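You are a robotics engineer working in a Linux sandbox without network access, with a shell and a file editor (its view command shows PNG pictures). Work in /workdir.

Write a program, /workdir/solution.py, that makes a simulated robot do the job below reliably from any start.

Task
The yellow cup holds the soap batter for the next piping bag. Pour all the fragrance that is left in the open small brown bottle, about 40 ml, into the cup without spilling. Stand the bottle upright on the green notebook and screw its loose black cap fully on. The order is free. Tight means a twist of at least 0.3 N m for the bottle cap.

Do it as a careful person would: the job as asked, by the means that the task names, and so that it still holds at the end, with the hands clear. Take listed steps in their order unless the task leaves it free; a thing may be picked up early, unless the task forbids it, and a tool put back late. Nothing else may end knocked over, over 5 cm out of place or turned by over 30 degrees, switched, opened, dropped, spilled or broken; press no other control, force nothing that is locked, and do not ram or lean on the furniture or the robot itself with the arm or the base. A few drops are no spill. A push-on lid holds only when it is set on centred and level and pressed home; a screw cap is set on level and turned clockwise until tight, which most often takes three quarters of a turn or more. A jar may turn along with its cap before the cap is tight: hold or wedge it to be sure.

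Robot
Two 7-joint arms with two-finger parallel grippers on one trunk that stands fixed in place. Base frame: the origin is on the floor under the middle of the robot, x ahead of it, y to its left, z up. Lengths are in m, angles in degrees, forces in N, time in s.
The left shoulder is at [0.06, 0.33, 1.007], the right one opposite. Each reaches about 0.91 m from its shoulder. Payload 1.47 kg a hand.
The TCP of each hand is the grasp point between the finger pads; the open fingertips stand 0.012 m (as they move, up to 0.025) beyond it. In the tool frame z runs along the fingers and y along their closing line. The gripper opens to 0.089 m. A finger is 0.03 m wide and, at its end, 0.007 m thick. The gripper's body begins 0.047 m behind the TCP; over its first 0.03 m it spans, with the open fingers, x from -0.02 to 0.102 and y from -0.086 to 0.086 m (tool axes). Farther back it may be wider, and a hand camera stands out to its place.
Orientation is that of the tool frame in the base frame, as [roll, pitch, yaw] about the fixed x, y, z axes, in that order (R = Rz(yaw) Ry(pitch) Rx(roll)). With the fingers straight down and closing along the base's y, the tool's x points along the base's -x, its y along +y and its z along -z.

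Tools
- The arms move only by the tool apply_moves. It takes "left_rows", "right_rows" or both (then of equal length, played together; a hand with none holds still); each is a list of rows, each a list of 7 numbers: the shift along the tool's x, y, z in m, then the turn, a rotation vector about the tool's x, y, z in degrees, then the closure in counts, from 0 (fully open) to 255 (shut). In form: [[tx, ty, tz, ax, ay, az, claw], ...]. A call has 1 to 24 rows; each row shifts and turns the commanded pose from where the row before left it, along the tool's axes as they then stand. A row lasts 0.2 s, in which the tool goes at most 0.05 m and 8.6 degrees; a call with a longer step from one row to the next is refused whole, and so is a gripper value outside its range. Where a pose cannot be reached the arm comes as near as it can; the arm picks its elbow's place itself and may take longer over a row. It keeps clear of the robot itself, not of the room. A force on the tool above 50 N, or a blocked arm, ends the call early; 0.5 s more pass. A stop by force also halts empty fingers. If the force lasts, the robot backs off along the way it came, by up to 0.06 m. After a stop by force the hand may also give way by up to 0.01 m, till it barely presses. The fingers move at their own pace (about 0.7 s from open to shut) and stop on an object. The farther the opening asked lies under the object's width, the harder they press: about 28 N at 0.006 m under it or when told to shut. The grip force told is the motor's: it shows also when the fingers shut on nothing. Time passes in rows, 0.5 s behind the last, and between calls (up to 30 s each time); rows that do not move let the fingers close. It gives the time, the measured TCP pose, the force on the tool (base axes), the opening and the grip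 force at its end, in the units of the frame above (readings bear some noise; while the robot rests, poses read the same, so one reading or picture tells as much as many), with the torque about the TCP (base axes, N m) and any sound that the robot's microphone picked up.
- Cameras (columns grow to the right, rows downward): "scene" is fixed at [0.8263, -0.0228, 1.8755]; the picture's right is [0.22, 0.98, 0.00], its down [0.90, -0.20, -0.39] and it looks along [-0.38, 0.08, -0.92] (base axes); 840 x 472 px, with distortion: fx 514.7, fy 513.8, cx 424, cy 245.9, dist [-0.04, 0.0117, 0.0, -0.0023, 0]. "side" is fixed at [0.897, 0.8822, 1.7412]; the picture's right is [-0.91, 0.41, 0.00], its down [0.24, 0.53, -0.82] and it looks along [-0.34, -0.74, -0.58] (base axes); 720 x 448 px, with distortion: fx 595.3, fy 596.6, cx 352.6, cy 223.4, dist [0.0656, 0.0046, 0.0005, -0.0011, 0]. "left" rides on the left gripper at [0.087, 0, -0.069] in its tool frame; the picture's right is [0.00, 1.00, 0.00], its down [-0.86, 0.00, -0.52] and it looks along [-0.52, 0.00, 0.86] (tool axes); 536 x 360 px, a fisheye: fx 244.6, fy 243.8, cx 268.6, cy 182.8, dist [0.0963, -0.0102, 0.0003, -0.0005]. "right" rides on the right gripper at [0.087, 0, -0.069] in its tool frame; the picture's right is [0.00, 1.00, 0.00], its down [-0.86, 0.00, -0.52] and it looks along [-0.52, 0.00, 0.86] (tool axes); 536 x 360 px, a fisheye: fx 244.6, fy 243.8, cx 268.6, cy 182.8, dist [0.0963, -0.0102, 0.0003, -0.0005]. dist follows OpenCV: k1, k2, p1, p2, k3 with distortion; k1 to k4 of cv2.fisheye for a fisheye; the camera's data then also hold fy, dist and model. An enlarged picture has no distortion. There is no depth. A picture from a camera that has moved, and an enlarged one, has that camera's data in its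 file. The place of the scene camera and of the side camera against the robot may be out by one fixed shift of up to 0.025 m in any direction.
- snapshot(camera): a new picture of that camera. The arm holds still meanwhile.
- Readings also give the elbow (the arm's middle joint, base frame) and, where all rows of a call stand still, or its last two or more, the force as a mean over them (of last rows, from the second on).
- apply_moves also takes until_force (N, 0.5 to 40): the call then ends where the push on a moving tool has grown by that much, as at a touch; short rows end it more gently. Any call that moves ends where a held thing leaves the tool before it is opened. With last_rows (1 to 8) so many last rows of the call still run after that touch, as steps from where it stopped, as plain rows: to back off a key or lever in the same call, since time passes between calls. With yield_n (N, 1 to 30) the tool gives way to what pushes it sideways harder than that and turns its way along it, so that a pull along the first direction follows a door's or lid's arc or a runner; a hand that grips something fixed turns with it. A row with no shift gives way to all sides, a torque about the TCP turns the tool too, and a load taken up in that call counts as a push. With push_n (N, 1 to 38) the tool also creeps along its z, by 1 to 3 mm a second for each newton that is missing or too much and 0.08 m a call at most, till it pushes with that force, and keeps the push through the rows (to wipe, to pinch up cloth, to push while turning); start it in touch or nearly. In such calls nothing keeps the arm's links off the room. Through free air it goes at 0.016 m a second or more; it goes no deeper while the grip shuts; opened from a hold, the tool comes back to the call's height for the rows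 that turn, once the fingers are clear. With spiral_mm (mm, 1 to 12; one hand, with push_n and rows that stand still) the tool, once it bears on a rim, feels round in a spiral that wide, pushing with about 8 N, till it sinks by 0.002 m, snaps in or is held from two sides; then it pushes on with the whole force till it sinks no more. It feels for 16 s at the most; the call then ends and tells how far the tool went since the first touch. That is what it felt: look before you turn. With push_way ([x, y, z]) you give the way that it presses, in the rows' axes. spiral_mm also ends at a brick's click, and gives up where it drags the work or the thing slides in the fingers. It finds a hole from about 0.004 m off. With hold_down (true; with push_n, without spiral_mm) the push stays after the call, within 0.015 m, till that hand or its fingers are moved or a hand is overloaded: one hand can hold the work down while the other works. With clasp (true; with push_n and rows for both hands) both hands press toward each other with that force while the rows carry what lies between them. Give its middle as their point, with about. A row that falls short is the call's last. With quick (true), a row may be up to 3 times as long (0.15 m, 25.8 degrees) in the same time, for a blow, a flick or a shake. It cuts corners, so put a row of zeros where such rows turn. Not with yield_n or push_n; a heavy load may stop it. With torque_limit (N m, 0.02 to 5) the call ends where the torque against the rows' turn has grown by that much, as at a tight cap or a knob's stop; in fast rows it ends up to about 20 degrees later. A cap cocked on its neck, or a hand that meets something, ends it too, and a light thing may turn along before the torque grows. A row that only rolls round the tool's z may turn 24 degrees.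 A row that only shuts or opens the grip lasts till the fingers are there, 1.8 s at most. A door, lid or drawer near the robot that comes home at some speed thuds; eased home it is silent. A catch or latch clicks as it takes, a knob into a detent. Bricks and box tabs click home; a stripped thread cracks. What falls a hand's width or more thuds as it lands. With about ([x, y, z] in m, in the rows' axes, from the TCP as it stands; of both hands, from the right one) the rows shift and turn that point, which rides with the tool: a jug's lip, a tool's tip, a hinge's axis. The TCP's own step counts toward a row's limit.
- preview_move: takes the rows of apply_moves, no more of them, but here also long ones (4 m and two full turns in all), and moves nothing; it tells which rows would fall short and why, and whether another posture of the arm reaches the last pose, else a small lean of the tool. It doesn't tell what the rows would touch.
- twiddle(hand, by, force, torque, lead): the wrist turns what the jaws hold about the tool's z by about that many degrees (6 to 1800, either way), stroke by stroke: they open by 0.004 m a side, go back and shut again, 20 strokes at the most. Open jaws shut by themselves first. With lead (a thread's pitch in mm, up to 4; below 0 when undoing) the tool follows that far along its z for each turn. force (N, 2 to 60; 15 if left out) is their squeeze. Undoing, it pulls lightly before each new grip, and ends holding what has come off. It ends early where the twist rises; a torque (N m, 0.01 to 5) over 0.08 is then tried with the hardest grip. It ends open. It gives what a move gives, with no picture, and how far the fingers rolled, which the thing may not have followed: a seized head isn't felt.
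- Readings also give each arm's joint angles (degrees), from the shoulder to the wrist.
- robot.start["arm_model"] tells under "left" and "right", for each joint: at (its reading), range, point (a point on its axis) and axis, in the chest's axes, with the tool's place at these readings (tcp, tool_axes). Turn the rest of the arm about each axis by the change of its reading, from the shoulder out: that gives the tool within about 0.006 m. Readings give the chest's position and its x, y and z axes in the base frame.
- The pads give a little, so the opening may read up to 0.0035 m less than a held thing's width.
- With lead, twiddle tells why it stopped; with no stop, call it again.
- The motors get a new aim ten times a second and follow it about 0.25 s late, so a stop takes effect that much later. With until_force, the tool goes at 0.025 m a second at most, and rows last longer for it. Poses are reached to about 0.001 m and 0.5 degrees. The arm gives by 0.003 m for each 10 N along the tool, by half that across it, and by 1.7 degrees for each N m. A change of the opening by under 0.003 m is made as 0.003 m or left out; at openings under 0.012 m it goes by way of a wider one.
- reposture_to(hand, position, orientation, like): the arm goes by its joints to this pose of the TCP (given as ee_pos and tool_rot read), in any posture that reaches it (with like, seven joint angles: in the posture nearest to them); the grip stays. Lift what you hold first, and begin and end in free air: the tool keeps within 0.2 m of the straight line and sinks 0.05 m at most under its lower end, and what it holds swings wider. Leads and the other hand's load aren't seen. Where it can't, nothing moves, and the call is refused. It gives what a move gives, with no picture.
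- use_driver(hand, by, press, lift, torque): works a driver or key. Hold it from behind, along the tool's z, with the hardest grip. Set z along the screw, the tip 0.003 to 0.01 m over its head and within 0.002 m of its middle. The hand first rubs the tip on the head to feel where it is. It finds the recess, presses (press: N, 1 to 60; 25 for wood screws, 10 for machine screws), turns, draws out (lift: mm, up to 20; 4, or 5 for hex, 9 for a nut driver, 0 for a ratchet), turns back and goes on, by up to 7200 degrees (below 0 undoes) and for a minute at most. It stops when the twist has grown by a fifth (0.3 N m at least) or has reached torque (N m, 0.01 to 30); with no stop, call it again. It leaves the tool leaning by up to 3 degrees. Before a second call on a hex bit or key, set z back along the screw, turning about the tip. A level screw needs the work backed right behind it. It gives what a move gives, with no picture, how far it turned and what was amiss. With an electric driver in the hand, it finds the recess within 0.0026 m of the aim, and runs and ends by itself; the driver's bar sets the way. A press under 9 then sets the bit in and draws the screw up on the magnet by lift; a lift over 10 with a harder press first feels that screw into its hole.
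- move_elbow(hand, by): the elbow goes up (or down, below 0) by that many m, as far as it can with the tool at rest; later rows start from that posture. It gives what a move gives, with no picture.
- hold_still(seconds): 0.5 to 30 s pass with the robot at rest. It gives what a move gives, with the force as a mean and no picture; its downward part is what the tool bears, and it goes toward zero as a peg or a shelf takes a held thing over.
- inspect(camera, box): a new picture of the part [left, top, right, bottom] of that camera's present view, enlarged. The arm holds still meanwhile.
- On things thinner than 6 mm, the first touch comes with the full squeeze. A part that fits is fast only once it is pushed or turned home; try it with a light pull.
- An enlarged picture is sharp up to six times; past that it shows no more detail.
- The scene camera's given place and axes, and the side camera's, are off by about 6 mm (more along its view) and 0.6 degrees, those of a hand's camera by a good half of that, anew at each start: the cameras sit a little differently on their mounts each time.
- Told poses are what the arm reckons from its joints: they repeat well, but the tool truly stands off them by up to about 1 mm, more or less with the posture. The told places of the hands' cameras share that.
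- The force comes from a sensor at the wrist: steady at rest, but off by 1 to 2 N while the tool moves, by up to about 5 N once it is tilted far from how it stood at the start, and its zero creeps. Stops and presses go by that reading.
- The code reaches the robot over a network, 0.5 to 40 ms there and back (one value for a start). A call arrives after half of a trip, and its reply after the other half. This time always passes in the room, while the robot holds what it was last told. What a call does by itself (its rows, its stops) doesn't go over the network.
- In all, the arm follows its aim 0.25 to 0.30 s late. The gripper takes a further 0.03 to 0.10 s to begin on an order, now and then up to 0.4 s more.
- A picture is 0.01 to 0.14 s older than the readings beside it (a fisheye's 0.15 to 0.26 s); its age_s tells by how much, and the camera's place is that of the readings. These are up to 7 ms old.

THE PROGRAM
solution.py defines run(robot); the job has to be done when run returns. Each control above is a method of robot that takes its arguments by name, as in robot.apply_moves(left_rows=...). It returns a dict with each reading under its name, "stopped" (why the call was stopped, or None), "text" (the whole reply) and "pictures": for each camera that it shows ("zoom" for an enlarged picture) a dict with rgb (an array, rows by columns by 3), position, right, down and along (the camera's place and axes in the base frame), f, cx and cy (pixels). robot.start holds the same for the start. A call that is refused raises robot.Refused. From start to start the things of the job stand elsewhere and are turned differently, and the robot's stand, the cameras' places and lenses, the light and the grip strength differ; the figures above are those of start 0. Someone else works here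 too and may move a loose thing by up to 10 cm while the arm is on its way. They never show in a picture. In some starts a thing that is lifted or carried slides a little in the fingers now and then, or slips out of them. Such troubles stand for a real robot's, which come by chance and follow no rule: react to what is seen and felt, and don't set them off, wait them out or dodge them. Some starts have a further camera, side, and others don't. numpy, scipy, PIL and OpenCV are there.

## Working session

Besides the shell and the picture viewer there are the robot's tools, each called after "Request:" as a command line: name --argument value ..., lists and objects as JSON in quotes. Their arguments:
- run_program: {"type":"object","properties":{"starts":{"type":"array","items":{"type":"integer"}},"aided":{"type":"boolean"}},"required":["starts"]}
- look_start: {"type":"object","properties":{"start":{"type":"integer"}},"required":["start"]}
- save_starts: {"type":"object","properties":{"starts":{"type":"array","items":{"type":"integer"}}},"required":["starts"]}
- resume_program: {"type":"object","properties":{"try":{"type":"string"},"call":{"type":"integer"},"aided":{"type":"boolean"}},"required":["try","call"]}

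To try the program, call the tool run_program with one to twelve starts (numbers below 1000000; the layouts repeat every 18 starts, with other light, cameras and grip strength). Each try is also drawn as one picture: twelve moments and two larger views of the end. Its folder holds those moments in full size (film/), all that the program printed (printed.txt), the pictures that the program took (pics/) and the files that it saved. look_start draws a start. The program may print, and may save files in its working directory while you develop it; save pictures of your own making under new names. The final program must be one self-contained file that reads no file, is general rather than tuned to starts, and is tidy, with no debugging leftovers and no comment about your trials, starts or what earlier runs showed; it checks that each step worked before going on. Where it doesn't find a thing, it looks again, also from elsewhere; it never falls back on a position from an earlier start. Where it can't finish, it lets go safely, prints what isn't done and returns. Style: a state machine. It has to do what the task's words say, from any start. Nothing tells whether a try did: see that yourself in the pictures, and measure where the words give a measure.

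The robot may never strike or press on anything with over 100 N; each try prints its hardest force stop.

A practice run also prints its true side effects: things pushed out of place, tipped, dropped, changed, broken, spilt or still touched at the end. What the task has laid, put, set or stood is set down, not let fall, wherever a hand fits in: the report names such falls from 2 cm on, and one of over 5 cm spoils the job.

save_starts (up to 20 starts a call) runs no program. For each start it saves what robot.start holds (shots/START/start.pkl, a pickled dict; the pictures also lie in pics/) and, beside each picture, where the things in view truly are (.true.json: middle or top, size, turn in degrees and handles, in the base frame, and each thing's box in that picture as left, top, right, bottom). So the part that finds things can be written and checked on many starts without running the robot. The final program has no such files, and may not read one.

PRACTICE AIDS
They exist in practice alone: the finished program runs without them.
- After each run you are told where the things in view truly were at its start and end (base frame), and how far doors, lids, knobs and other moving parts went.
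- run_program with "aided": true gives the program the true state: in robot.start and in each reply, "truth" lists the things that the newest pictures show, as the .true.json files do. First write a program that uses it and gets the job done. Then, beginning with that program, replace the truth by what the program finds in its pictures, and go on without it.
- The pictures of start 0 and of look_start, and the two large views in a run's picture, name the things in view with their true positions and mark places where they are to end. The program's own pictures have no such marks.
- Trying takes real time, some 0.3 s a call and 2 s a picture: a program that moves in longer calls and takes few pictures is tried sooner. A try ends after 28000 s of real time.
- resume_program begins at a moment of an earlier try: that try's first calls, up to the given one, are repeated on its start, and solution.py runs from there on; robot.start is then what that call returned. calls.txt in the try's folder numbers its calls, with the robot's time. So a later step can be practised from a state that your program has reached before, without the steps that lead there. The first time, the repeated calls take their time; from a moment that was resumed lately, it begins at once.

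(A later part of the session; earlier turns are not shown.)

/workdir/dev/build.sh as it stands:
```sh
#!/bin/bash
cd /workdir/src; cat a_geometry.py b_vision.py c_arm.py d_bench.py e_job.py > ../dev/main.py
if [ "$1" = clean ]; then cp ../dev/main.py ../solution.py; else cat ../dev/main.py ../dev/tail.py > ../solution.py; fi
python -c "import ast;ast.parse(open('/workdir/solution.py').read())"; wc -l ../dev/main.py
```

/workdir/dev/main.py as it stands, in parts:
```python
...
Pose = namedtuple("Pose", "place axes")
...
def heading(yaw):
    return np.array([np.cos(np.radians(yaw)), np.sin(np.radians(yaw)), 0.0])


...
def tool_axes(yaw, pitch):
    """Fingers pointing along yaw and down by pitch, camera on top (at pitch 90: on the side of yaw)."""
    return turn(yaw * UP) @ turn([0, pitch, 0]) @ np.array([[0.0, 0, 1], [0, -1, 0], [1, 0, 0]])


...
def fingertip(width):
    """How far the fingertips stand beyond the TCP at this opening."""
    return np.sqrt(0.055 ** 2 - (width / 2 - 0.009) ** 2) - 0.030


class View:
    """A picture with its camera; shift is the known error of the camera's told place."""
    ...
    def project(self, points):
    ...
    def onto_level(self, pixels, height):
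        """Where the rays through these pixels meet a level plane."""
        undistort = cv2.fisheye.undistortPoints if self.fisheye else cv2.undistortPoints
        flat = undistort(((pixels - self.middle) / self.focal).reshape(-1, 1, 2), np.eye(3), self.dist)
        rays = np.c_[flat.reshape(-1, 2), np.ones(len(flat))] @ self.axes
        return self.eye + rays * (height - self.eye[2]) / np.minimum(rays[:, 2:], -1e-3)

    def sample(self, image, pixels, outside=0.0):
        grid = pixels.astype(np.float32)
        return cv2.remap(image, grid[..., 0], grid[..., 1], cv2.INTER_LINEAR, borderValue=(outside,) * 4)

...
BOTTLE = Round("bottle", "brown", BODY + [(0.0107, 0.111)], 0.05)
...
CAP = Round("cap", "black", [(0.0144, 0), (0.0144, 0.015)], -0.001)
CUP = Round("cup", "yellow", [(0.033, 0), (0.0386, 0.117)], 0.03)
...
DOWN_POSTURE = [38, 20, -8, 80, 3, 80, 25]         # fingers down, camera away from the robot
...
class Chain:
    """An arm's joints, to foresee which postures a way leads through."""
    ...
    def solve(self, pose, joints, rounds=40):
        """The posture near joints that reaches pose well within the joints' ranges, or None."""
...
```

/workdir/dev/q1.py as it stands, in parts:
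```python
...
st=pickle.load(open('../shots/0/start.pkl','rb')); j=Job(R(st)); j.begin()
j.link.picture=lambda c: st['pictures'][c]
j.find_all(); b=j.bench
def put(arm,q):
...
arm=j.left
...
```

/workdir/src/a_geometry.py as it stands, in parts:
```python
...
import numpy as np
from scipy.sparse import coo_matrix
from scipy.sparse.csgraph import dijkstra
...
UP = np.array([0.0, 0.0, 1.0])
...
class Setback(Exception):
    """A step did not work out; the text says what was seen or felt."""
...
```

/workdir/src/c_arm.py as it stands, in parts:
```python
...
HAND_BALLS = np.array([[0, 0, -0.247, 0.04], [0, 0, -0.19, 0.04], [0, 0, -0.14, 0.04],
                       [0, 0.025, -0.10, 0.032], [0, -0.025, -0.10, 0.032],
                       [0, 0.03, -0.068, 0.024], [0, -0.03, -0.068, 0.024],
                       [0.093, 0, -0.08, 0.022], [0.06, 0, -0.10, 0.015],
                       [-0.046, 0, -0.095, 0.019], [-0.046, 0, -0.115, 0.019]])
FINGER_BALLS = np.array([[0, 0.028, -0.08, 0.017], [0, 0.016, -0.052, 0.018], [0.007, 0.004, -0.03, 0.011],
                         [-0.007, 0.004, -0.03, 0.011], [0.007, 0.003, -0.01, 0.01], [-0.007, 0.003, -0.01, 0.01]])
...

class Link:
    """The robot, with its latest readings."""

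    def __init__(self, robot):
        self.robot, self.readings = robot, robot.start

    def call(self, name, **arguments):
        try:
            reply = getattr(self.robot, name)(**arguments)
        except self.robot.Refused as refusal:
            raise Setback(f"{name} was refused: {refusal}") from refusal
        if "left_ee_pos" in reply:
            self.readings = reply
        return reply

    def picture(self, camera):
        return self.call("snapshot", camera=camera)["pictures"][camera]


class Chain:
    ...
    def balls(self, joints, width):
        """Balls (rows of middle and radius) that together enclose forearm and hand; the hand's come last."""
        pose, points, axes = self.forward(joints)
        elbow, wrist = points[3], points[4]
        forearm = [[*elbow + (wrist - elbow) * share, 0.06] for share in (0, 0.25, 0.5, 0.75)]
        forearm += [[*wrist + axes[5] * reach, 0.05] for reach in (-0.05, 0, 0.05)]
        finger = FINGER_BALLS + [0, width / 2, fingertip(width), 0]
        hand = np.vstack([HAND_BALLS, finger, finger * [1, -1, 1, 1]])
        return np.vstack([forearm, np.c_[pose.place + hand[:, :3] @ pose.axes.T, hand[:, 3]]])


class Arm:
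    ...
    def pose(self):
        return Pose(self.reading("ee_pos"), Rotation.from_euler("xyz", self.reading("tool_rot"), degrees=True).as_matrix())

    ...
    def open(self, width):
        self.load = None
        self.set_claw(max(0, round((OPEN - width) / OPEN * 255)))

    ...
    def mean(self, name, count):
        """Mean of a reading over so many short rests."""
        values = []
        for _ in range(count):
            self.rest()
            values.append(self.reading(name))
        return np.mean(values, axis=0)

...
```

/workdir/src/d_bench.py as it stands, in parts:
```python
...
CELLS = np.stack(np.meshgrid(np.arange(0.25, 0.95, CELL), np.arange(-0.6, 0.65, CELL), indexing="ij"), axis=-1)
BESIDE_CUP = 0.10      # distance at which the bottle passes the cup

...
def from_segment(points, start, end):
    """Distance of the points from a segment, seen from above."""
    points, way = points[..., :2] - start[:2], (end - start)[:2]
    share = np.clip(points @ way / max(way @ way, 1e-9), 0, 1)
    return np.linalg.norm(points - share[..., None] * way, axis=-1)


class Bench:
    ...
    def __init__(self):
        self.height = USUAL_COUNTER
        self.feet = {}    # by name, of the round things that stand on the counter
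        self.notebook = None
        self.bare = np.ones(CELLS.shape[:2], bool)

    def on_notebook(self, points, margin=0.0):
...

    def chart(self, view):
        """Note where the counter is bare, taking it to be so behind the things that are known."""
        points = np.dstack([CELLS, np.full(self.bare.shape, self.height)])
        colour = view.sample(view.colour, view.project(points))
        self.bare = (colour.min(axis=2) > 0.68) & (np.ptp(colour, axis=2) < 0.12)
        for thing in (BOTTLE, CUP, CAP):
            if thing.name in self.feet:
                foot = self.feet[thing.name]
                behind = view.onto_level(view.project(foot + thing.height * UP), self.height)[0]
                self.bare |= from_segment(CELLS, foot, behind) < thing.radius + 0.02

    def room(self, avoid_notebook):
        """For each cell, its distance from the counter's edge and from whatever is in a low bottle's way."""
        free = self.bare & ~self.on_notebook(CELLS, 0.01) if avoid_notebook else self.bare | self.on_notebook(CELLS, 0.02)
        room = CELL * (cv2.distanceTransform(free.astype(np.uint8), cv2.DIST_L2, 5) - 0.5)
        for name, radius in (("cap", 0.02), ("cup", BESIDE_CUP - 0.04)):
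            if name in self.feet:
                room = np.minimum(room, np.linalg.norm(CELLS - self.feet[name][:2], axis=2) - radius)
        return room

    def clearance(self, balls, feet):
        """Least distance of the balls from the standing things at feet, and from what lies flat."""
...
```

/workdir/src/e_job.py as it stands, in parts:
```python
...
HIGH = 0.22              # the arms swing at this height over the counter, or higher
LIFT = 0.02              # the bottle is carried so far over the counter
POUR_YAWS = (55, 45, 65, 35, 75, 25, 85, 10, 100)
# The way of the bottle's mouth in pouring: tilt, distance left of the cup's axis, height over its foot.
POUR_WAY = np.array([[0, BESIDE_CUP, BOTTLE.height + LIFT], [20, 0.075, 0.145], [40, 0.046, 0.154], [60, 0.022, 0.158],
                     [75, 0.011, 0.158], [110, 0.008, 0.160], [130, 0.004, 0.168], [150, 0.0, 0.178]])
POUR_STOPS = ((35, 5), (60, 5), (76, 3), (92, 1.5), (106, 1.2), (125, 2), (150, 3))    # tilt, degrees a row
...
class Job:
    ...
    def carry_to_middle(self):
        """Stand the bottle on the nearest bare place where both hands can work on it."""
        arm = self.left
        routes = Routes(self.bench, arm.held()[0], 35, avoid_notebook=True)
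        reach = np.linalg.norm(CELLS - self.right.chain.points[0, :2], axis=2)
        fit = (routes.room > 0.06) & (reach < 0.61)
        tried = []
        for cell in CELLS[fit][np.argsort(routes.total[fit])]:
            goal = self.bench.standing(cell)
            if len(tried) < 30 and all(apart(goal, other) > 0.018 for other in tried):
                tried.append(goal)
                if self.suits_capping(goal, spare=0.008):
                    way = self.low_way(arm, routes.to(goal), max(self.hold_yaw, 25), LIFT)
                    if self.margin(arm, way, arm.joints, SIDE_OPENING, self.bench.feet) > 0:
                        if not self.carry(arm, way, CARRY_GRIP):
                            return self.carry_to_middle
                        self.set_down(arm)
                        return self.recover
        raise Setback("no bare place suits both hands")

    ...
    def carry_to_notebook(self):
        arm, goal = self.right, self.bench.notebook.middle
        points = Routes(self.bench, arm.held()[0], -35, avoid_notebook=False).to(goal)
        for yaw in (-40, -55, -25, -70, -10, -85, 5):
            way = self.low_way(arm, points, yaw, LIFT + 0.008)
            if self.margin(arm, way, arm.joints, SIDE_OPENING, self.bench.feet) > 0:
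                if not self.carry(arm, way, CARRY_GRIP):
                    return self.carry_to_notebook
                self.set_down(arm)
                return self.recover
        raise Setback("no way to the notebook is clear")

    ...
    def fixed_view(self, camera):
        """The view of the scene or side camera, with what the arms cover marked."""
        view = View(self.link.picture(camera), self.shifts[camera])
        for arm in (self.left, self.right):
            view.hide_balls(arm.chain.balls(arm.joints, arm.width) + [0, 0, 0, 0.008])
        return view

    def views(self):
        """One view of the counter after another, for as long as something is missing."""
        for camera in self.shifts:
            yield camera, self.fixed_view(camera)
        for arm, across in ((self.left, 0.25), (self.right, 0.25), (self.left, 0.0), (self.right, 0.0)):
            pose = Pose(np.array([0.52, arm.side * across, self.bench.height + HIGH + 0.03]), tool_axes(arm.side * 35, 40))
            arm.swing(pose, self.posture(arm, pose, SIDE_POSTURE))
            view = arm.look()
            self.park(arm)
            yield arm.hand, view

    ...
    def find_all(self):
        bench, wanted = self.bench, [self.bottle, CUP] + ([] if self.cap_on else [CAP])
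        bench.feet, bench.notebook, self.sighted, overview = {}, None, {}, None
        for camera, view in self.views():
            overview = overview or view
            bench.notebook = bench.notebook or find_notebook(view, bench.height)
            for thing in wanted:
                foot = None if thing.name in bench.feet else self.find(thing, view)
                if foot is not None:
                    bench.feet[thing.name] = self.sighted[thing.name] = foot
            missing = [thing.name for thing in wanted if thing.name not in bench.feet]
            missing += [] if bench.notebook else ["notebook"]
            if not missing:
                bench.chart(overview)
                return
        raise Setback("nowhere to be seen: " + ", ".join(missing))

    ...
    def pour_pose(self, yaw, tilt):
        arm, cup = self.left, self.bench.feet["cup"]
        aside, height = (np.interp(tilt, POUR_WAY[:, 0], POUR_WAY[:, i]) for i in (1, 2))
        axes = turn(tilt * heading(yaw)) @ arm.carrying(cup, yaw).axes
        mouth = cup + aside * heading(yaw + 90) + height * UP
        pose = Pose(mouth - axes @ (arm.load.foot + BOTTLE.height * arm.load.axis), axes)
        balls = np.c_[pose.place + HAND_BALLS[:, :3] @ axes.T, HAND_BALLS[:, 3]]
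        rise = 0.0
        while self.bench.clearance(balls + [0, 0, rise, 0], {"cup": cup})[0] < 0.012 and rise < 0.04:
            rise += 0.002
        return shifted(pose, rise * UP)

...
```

```bash
cd /workdir/src; python - <<'E'
import re
def sub(f,a,b,n=1):
    s=open(f).read(); assert s.count(a)>=1,(f,a); open(f,'w').write(s.replace(a,b) if n==0 else s.replace(a,b,n))
sub('c_arm.py','''class Link:''','''def hand_balls(pose, width):
    """Balls (rows of middle and radius) that together enclose a hand."""
    finger = FINGER_BALLS + [0, width / 2, fingertip(width), 0]
    balls = np.vstack([HAND_BALLS, finger, finger * [1, -1, 1, 1]])
    return np.c_[pose.place + balls[:, :3] @ pose.axes.T, balls[:, 3]]


class Link:''')
sub('c_arm.py','''"""Balls (rows of middle and radius) that together enclose forearm and hand; the hand's come last."""''','''"""Balls that together enclose forearm and hand."""''')
sub('c_arm.py','''        finger = FINGER_BALLS + [0, width / 2, fingertip(width), 0]
        hand = np.vstack([HAND_BALLS, finger, finger * [1, -1, 1, 1]])
        return np.vstack([forearm, np.c_[pose.place + hand[:, :3] @ pose.axes.T, hand[:, 3]]])''','''        return np.vstack([forearm, hand_balls(pose, width)])''')
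sub('e_job.py','''        balls = np.c_[pose.place + HAND_BALLS[:, :3] @ axes.T, HAND_BALLS[:, 3]]
        rise = 0.0
        while self.bench.clearance(balls + [0, 0, rise, 0], {"cup": cup})[0] < 0.012 and rise < 0.04:''','''        balls, rise = hand_balls(pose, arm.width), 0.0
        while self.bench.clearance(balls + [0, 0, rise, 0], {"cup": cup})[0] < 0.01 and rise < 0.03:''')
sub('e_job.py','''POUR_WAY = np.array([[0, BESIDE_CUP, BOTTLE.height + LIFT], [20, 0.075, 0.145], [40, 0.046, 0.154], [60, 0.022, 0.158],
                     [75, 0.011, 0.158], [110, 0.008, 0.160], [130, 0.004, 0.168], [150, 0.0, 0.178]])''','''POUR_WAY = np.array([[0, BESIDE_CUP, BOTTLE.height + LIFT], [20, 0.086, 0.148], [40, 0.061, 0.161], [60, 0.037, 0.165],
                     [75, 0.020, 0.164], [88, 0.011, 0.161], [110, 0.008, 0.161], [130, 0.002, 0.172],
                     [150, -0.004, 0.188]])''')
sub('d_bench.py','BESIDE_CUP = 0.10 ','BESIDE_CUP = 0.105')
sub('d_bench.py','''        self.bare = np.ones(CELLS.shape[:2], bool)
''','''        self.charted = self.bare = np.zeros(CELLS.shape[:2], bool)
''')
sub('d_bench.py','''    def chart(self, view):
        """Note where the counter is bare, taking it to be so behind the things that are known."""
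        points = np.dstack([CELLS, np.full(self.bare.shape, self.height)])
        colour = view.sample(view.colour, view.project(points))
        self.bare = (colour.min(axis=2) > 0.68) & (np.ptp(colour, axis=2) < 0.12)
        for thing in (BOTTLE, CUP, CAP):
            if thing.name in self.feet:
                foot = self.feet[thing.name]
                behind = view.onto_level(view.project(foot + thing.height * UP), self.height)[0]
                self.bare |= from_segment(CELLS, foot, behind) < thing.radius + 0.02
''','''    def chart(self, views):
        """Note where the counter is bare, each place by the first view that shows it."""
        self.charted, bare = np.zeros((2, *CELLS.shape[:2]), bool)
        points = np.dstack([CELLS, np.full(bare.shape, self.height)])
        for view in views:
            pixels = view.project(points)
            colour = view.sample(view.colour, pixels)
            white = (colour.min(axis=2) > 0.62) & (np.ptp(colour, axis=2) < 0.12)
            for thing in (BOTTLE, CUP, CAP):
                if thing.name in self.feet:
                    foot = self.feet[thing.name]
                    behind = view.onto_level(view.project(foot + thing.height * UP), self.height)[0]
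                    white |= from_segment(CELLS, foot, behind) < thing.radius + 0.02
            fresh = (view.sample(view.hidden, pixels, outside=1) == 0) & ~self.charted
            bare[fresh], self.charted[fresh] = white[fresh], True
        patches, _ = ndimage.label(~bare)
        specks = np.bincount(patches.ravel())[patches] < 10
        self.bare = ndimage.binary_opening(bare | specks, np.ones((3, 3)))

    def charted_round(self, foot):
        return self.charted[np.linalg.norm(CELLS - foot[:2], axis=2) < BESIDE_CUP + 0.04].mean() > 0.97
''')
sub('a_geometry.py','from scipy.sparse import coo','from scipy import ndimage\nfrom scipy.sparse import coo')
sub('e_job.py','''        bench.feet, bench.notebook, self.sighted, overview = {}, None, {}, None
        for camera, view in self.views():
            overview = overview or view
''','''        bench.feet, bench.notebook, self.sighted, views = {}, None, {}, []
        for view in self.views():
            views.append(view)
''')
sub('e_job.py','''            if not missing:
                bench.chart(overview)
                return
        raise Setback("nowhere to be seen: " + ", ".join(missing))''','''            bench.chart(views)
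            if not missing and (self.poured or bench.charted_round(bench.feet["cup"])):
                break
        if missing:
            raise Setback("nowhere to be seen: " + ", ".join(missing))''')
sub('e_job.py','yield camera, self.fixed_view(camera)','yield self.fixed_view(camera)')
sub('e_job.py','yield arm.hand, view','yield view')
E
cd ../dev; ./build.sh; python - <<'E'
s=open('p1.py').read()
s=s.replace("    j.find_all();","    j.views=lambda: (View(st['pictures'][c],j.shifts.get(c,0)) for c in ('scene','side','left') if c in st['pictures'])\n    j.find_all();")
open('p1.py','w').write(s)
E
python q1.py | tail -16 | sed 's/np.float64//g'; python p1.py
```

```text
1270 ../dev/main.py
0 0.105 0.131 ((0.0176), 12, (0.0427)) ((0.0176), 12, (0.0427)) ((0.0176), 12, (0.0427)) ((0.0248), 12, (0.0507))
10 0.096 0.14 ((0.0176), 12, (0.0403)) ((0.0176), 12, (0.0403)) ((0.0176), 12, (0.0403)) ((0.0248), 12, (0.0482))
20 0.086 0.148 ((0.0184), 12, (0.0381)) ((0.0184), 12, (0.0381)) ((0.0184), 12, (0.0381)) ((0.0256), 12, (0.0461))
30 0.074 0.154 ((0.0171), 12, (0.0321)) ((0.0171), 12, (0.0326)) ((0.0171), 12, (0.0332)) ((0.0242), 12, (0.0401))
40 0.061 0.161 ((0.0159), 12, (0.0269)) ((0.0159), 12, (0.0283)) ((0.0159), 12, (0.0301)) ((0.0231), 12, (0.0347))
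50 0.049 0.163 ((0.0152), 12, (0.0228)) ((0.0152), 12, (0.025)) ((0.0152), 12, (0.0277)) ((0.0223), 12, (0.0301))
60 0.037 0.165 ((0.0141), 12, (0.0204)) ((0.0141), 12, (0.0235)) ((0.0141), 12, (0.027)) ((0.0211), 12, (0.0268))
70 0.026 0.164 ((0.0129), 12, (0.0184)) ((0.0129), 12, (0.0225)) ((0.013), 12, (0.0265)) ((0.0199), 12, (0.0239))
80 0.017 0.163 ((0.0127), 12, (0.0193)) ((0.0128), 12, (0.0238)) ((0.0138), 12, (0.0283)) ((0.0197), 12, (0.0234))
90 0.011 0.161 ((0.0146), 12, (0.0225)) ((0.0157), 12, (0.0273)) ((0.0175), 12, (0.0322)) ((0.0216), 12, (0.0256))
100 0.009 0.161 ((0.021), 12, (0.029)) ((0.0231), 12, (0.0338)) ((0.0257), 12, (0.0386)) ((0.02), 7, (0.0312))
110 0.008 0.161 ((0.0158), 7, (0.0339)) ((0.0194), 7, (0.0389)) ((0.0232), 7, (0.0439)) ((0.0124), 7, (0.0339))
120 0.005 0.166 ((0.0133), 7, (0.0403)) ((0.0168), 7, (0.0453)) ((0.0205), 7, (0.0503)) ((0.0099), 7, (0.0403))
130 0.002 0.172 ((0.0108), 7, (0.0468)) ((0.0142), 7, (0.0518)) ((0.0179), 7, (0.0568)) ((0.0074), 7, (0.0468))
140 -0.001 0.18 ((0.0101), 7, (0.0561)) ((0.0137), 7, (0.0611)) ((0.0177), 7, (0.0661)) ((0.0072), 7, (0.0561))
150 -0.004 0.188 ((0.0103), 7, (0.0657)) ((0.0142), 7, (0.0707)) ((0.0184), 7, (0.0757)) ((0.008), 7, (0.0657))
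0 grip 20 [yaw 55 len 0.36] FAIL no bare place suits both hands 1.4 1.9s
1 grip 30 [yaw 55 len 0.23] [yaw 25 len 0.07] hold 15 at [0.47 0.12] capyaw 15 rgrip -20 [yaw -40 len 0.50] 1.4 0.2s
2 grip 20 [yaw 55 len 0.36] [yaw 25 len 0.27] hold 15 at [0.46 0.13] capyaw 65 rgrip -20 [yaw -40 len 0.42] 1.4 0.3s
3 grip 20 [yaw 55 len 0.41] [yaw 25 len 0.42] hold 15 at [ 0.5  -0.02] capyaw 15 rgrip -20 [yaw -40 len 0.22] 1.5 0.3s
4 grip 20 [yaw 55 len 0.29] [yaw 25 len 0.08] hold 15 at [0.43 0.15] capyaw 15 rgrip -20 [yaw -40 len 0.50] 1.9 0.1s
5 grip 20 [yaw 55 len 0.27] [yaw 25 len 0.20] hold 15 at [0.5  0.09] capyaw -10 rgrip -20 [yaw -40 len 0.24] 1.3 0.2s
6 grip 20 [yaw 55 len 0.39] [yaw 25 len 0.33] hold 15 at [0.46 0.13] capyaw 65 rgrip -20 [yaw -40 len 0.30] 1.4 0.3s
7 grip 20 [yaw 55 len 0.35] [yaw 25 len 0.25] hold 15 at [0.46 0.13] capyaw 15 rgrip -20 [yaw -40 len 0.48] 1.7 0.2s
8 grip 20 [yaw 55 len 0.28] [yaw 25 len 0.38] hold 15 at [ 0.5  -0.02] capyaw -85 rgrip -20 [yaw -40 len 0.24] 1.3 0.3s
9 grip 20 [yaw 55 len 0.30] [yaw 25 len 0.22] hold 15 at [0.46 0.13] capyaw 15 rgrip -20 [yaw -40 len 0.48] 1.4 0.2s
10 grip 20 [yaw 55 len 0.40] [yaw 25 len 0.21] hold 15 at [0.42 0.16] capyaw 40 rgrip -20 [yaw -40 len 0.37] 1.7 0.2s
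11 grip 20 [yaw 55 len 0.30] [yaw 25 len 0.37] hold 15 at [ 0.6  -0.09] capyaw -10 rgrip -20 [yaw -40 len 0.24] 1.4 0.3s
12 grip 20 [yaw 55 len 0.30] [yaw 25 len 0.22] hold 15 at [0.46 0.13] capyaw 15 rgrip -20 [yaw -40 len 0.40] 1.5 0.2s
13 grip 20 [yaw 55 len 0.36] FAIL no bare place suits both hands 1.4 1.9s
14 grip 20 [yaw 55 len 0.30] [yaw 25 len 0.16] hold 15 at [0.5  0.09] capyaw -10 rgrip -20 [yaw -40 len 0.41] 1.3 0.2s
15 grip 20 [yaw 55 len 0.28] FAIL no bare place suits both hands 1.4 1.9s
16 grip 20 [yaw 55 len 0.33] [yaw 25 len 0.09] hold 15 at [0.459 0.13 ] capyaw 15 rgrip -20 [yaw -40 len 0.46] 1.4 0.2s
17 grip 20 [yaw 55 len 0.30] [yaw 25 len 0.09] hold 15 at [0.459 0.13 ] capyaw 15 rgrip -20 [yaw -40 len 0.38] 1.5 0.1s
```

View /workdir/m0.png

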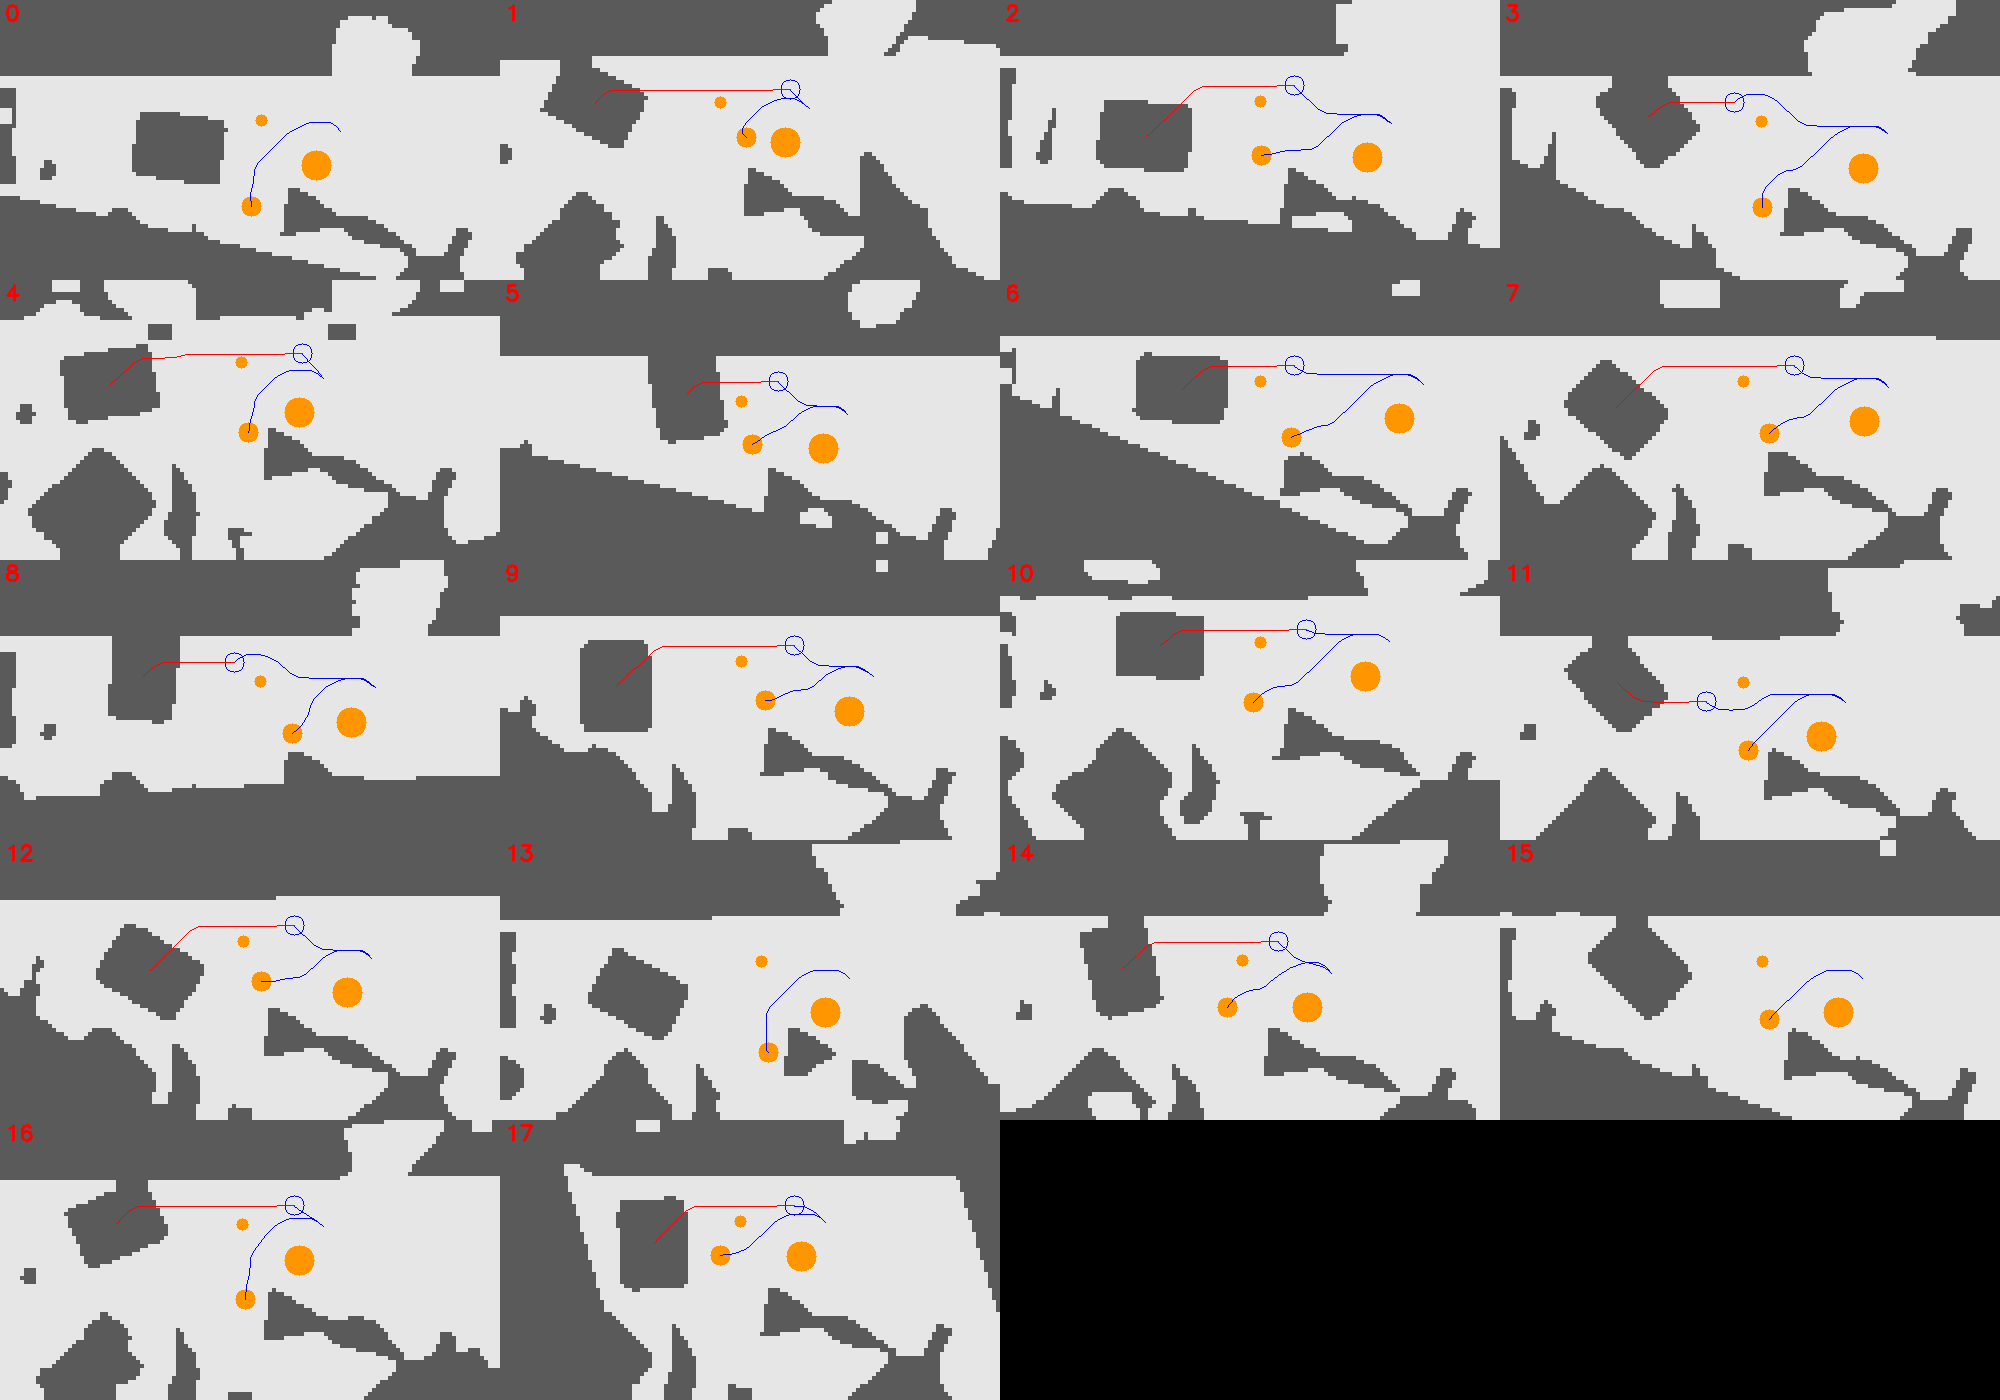

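```bash
cd /workdir/src; cat > ../dev/ed.py <<'E'
def sub(f,a,b,n=1):
    f='/workdir/src/'+f if '/' not in f else f
    s=open(f).read(); assert s.count(a)>=1,(f,a); open(f,'w').write(s.replace(a,b) if n==0 else s.replace(a,b,n))
E
cd ../dev; python - <<'E'
from ed import sub
sub('d_bench.py','''        self.bare = ndimage.binary_opening(bare | specks, np.ones((3, 3)))
''','''        self.bare = ndimage.binary_opening(bare | specks, np.ones((3, 3)))
        # The front edge is where the bare places begin; what is white before it is the floor or the robot.
        self.edge = CELLS[np.argmax(self.bare.sum(axis=1) > 0.55 * self.charted.sum(axis=1) + 10), 0, 0]
        self.bare[CELLS[..., 0] < self.edge] = False
''')
sub('d_bench.py','''        self.notebook = None
''','''        self.notebook = self.edge = None
''')
sub('d_bench.py','''        for name, radius in (("cap", 0.02)''','''        room = np.minimum(room, CELLS[..., 0] - self.edge - 0.025)
        for name, radius in (("cap", 0.02)''')
sub('e_job.py','''        fit = (routes.room > 0.06) & (reach < 0.61)
        tried = []
        for cell in CELLS[fit][np.argsort(routes.total[fit])]:''','''        onward = np.linalg.norm(CELLS - self.bench.notebook.middle[:2], axis=2)
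        cost = routes.total + onward - 6 * np.minimum(routes.room, 0.07) + 3 * np.maximum(reach - 0.58, 0)
        fit, tried = (routes.room > 0.03) & (reach < 0.65), []
        for cell in CELLS[fit][np.argsort(cost[fit])]:''')
sub('e_job.py','len(tried) < 30','len(tried) < 60')
sub('e_job.py','LIFT = 0.02 ','LIFT = 0.016')
sub('e_job.py','LIFT + 0.008','NOTEBOOK_HEIGHT + 0.012')
E
./build.sh; python p1.py
```

```text
1275 ../dev/main.py
0 grip 20 [yaw 55 len 0.36] FAIL no bare place suits both hands 1.4 3.0s
1 grip 30 [yaw 55 len 0.23] [yaw 25 len 0.13] hold 15 at [0.49 0.04] capyaw -35 rgrip -20 [yaw -40 len 0.41] 1.4 0.2s
2 grip 20 [yaw 55 len 0.36] [yaw 25 len 0.42] hold 15 at [ 0.56 -0.04] capyaw -10 rgrip -20 [yaw -40 len 0.20] 1.5 0.2s
3 grip 20 [yaw 55 len 0.41] [yaw 25 len 0.46] hold 15 at [ 0.53 -0.04] capyaw 40 rgrip -20 [yaw -40 len 0.19] 1.6 0.3s
4 grip 20 [yaw 55 len 0.29] [yaw 25 len 0.12] hold 15 at [0.45 0.09] capyaw 40 rgrip -20 [yaw -40 len 0.44] 2.0 0.3s
5 grip 20 [yaw 55 len 0.27] [yaw 25 len 0.22] hold 15 at [0.5  0.07] capyaw -10 rgrip -20 [yaw -40 len 0.21] 1.3 0.5s
6 grip 20 [yaw 55 len 0.39] [yaw 25 len 0.33] hold 15 at [0.45 0.14] capyaw -10 rgrip -20 [yaw -40 len 0.31] 1.4 0.8s
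7 grip 20 [yaw 55 len 0.35] [yaw 25 len 0.46] hold 15 at [ 0.56 -0.07] capyaw -10 rgrip -20 [yaw -40 len 0.24] 1.8 0.2s
8 grip 20 [yaw 55 len 0.28] [yaw 25 len 0.45] hold 15 at [ 0.58 -0.08] capyaw 40 rgrip -20 [yaw -40 len 0.18] 1.3 0.2s
9 grip 20 [yaw 55 len 0.30] [yaw 25 len 0.42] hold 15 at [ 0.56 -0.07] capyaw 90 rgrip -20 [yaw -40 len 0.24] 1.7 0.2s
10 grip 20 [yaw 55 len 0.40] [yaw 25 len 0.40] hold 15 at [0.53 0.  ] capyaw 15 rgrip -20 [yaw -40 len 0.23] 1.8 0.2s
11 grip 20 [yaw 55 len 0.30] [yaw 25 len 0.38] hold 15 at [ 0.59 -0.1 ] capyaw -10 rgrip -20 [yaw -40 len 0.22] 1.4 0.2s
12 grip 20 [yaw 55 len 0.30] [yaw 25 len 0.25] hold 15 at [0.49 0.09] capyaw -35 rgrip -20 [yaw -40 len 0.35] 1.6 0.3s
13 grip 20 [yaw 55 len 0.36] FAIL no bare place suits both hands 1.4 3.3s
14 grip 20 [yaw 55 len 0.30] [yaw 25 len 0.37] hold 15 at [ 0.6  -0.12] capyaw 15 rgrip -20 [yaw -40 len 0.19] 1.2 0.2s
15 grip 20 [yaw 55 len 0.28] FAIL no bare place suits both hands 1.5 3.0s
16 grip 20 [yaw 55 len 0.33] [yaw 25 len 0.31] hold 15 at [ 0.57 -0.07] capyaw 90 rgrip -20 [yaw -40 len 0.26] 1.4 0.2s
17 grip 20 [yaw 55 len 0.30] [yaw 25 len 0.30] hold 15 at [ 0.57 -0.06] capyaw -85 rgrip -20 [yaw -40 len 0.16] 1.5 0.2s
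```

View /workdir/m0.png

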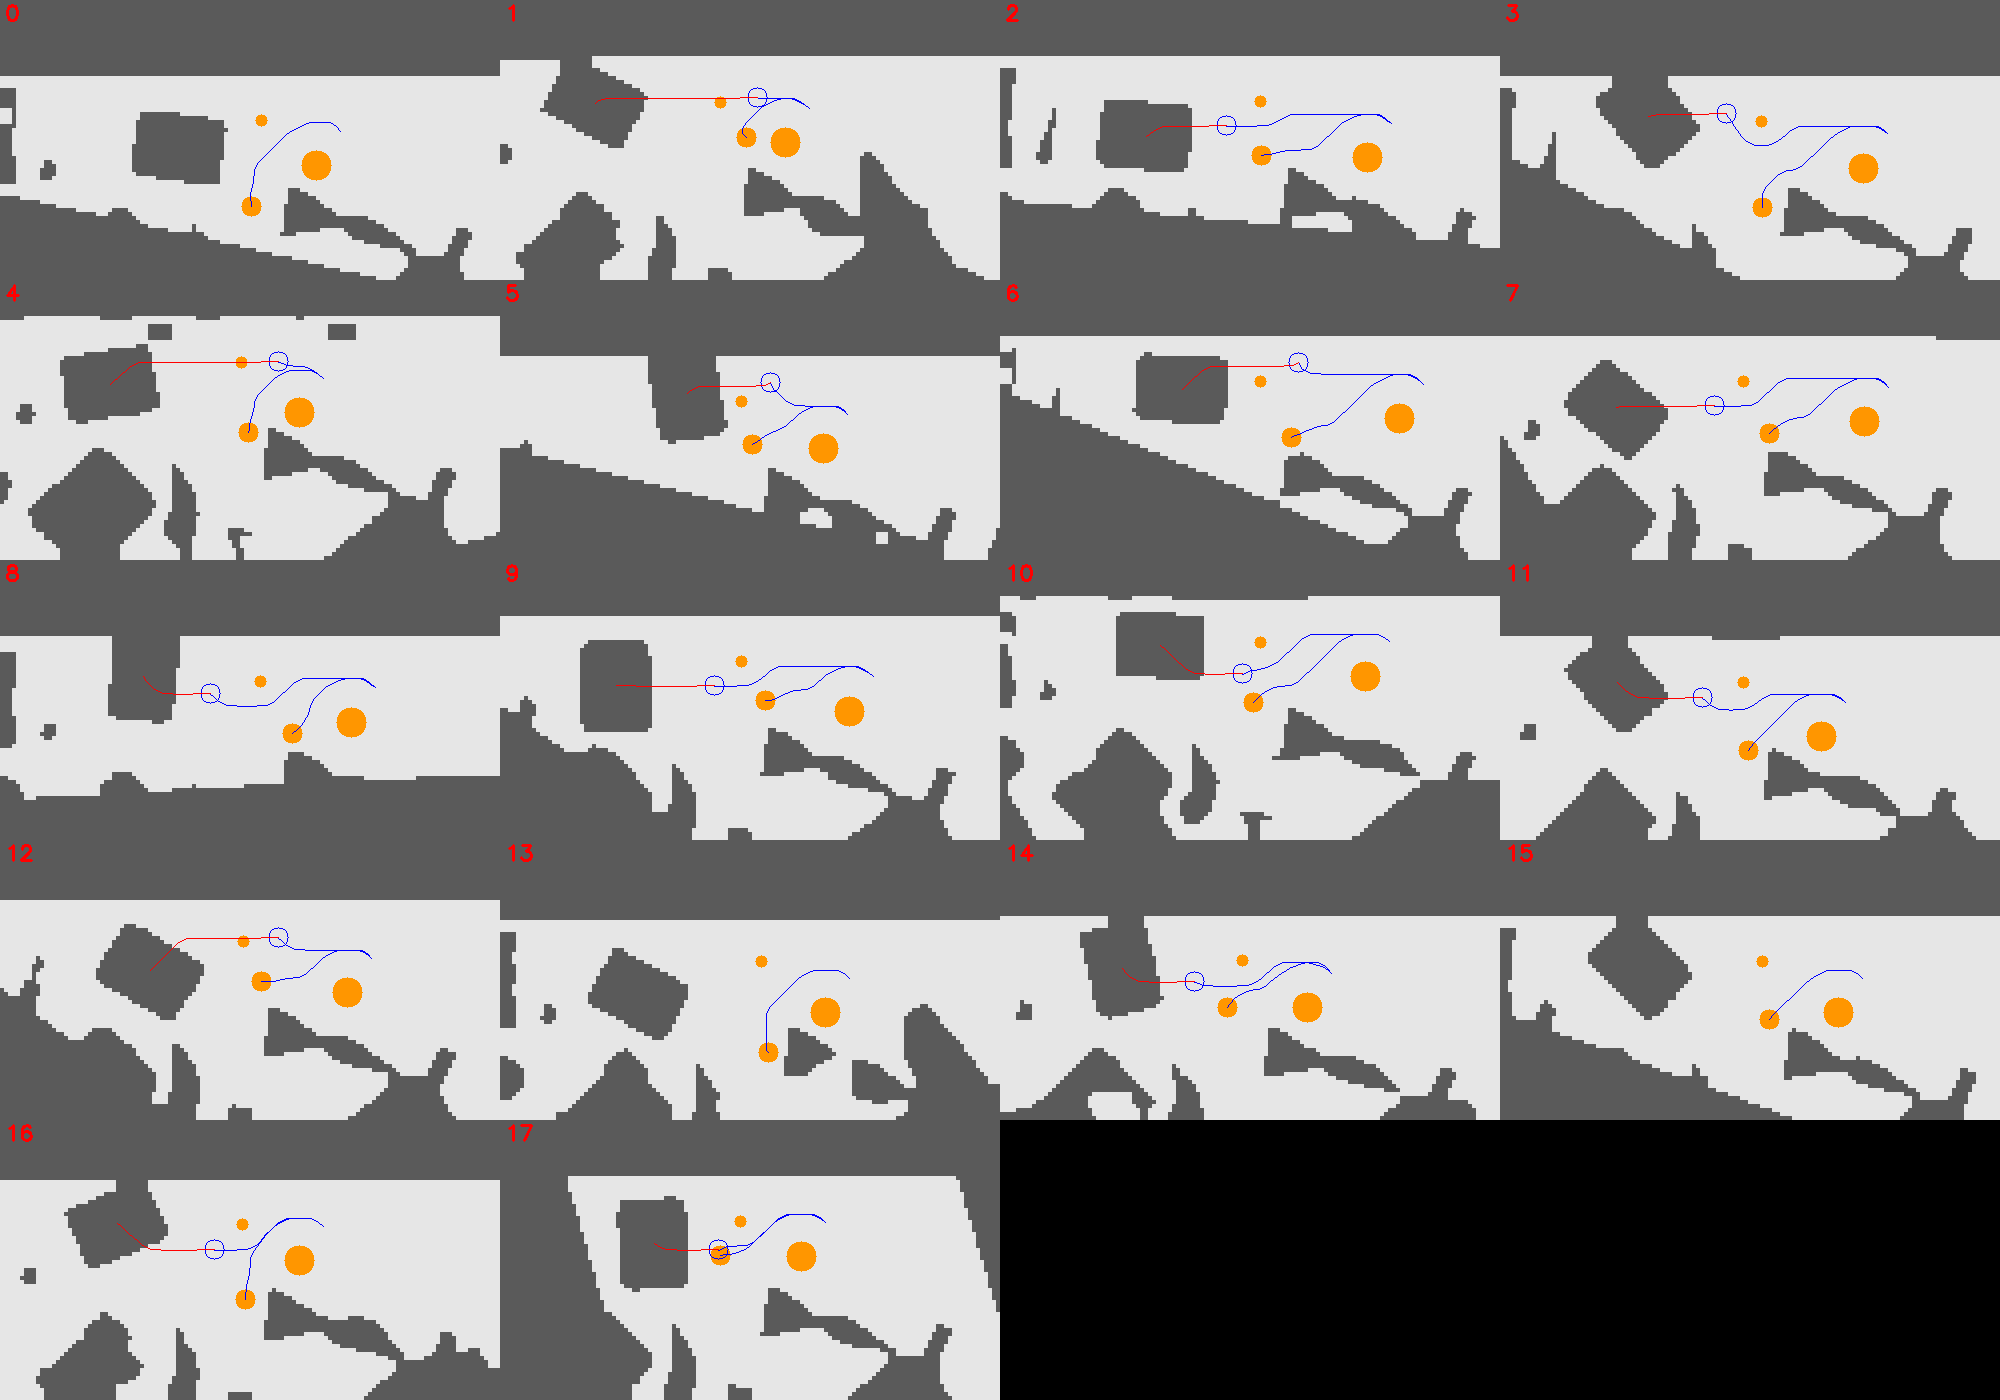

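```bash
cd /workdir/dev; cat > q2.py <<'E'
from main import *
import pickle
np.set_printoptions(precision=0,suppress=True)
st=pickle.load(open('../shots/0/start.pkl','rb')); c=Chain(st,'right'); sh=c.points[0]; print(sh*1000, st['arm_model']['right']['range'])
for pitch in (90,78,66):
  for h in (0.02,0.06,0.12,0.15,0.17,0.22):
    q=DOWN_POSTURE; last=None
    for r in np.arange(0.45,0.9,0.005):
        q=c.solve(Pose(np.r_[sh[:2],0.9+h]+r*heading(38),tool_axes(38,pitch)),q)
        if q is None: break
        last=(round(r,3),q)
    print(pitch,h,*last)
E
python q2.py
```

```text
[  60. -330. 1007.] [[-175.0, 175.0], [-116.0, 118.0], [-175.0, 175.0], [-3.0, 181.0], [-175.0, 175.0], [-95.0, 178.0], [-175.0, 175.0]]
90 0.02 0.705 [39. 63. -3. 28.  2. 89. -1.]
90 0.06 0.69 [39. 55. -3. 35.  2. 90. -1.]
90 0.12 0.67 [39. 53. -3. 30.  2. 98. -1.]
90 0.15 0.655 [ 39.  49.  -3.  31.   2. 100.  -1.]
90 0.17 0.645 [ 39.  47.  -3.  31.   2. 102.  -1.]
90 0.22 0.615 [ 39.  42.  -3.  30.   2. 108.  -1.]
78 0.02 0.76 [39. 65. -3. 27.  3. 75. -1.]
78 0.06 0.75 [39. 62. -3. 27.  3. 79. -1.]
78 0.12 0.73 [39. 57. -4. 26.  3. 85. -1.]
78 0.15 0.715 [39. 51. -4. 31.  3. 86. -1.]
78 0.17 0.705 [39. 49. -4. 32.  3. 88. -1.]
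78 0.22 0.68 [39. 47. -4. 26.  3. 95. -1.]
66 0.02 0.81 [39. 68. -4. 28.  4. 61. -1.]
66 0.06 0.8 [39. 62. -5. 32.  5. 62. -1.]
66 0.12 0.785 [39. 59. -5. 27.  5. 70. -1.]
66 0.15 0.77 [40. 51. -5. 36.  5. 69. -1.]
66 0.17 0.765 [40. 53. -5. 29.  5. 74. -1.]
66 0.22 0.74 [40. 47. -6. 31.  5. 78. -1.]
```

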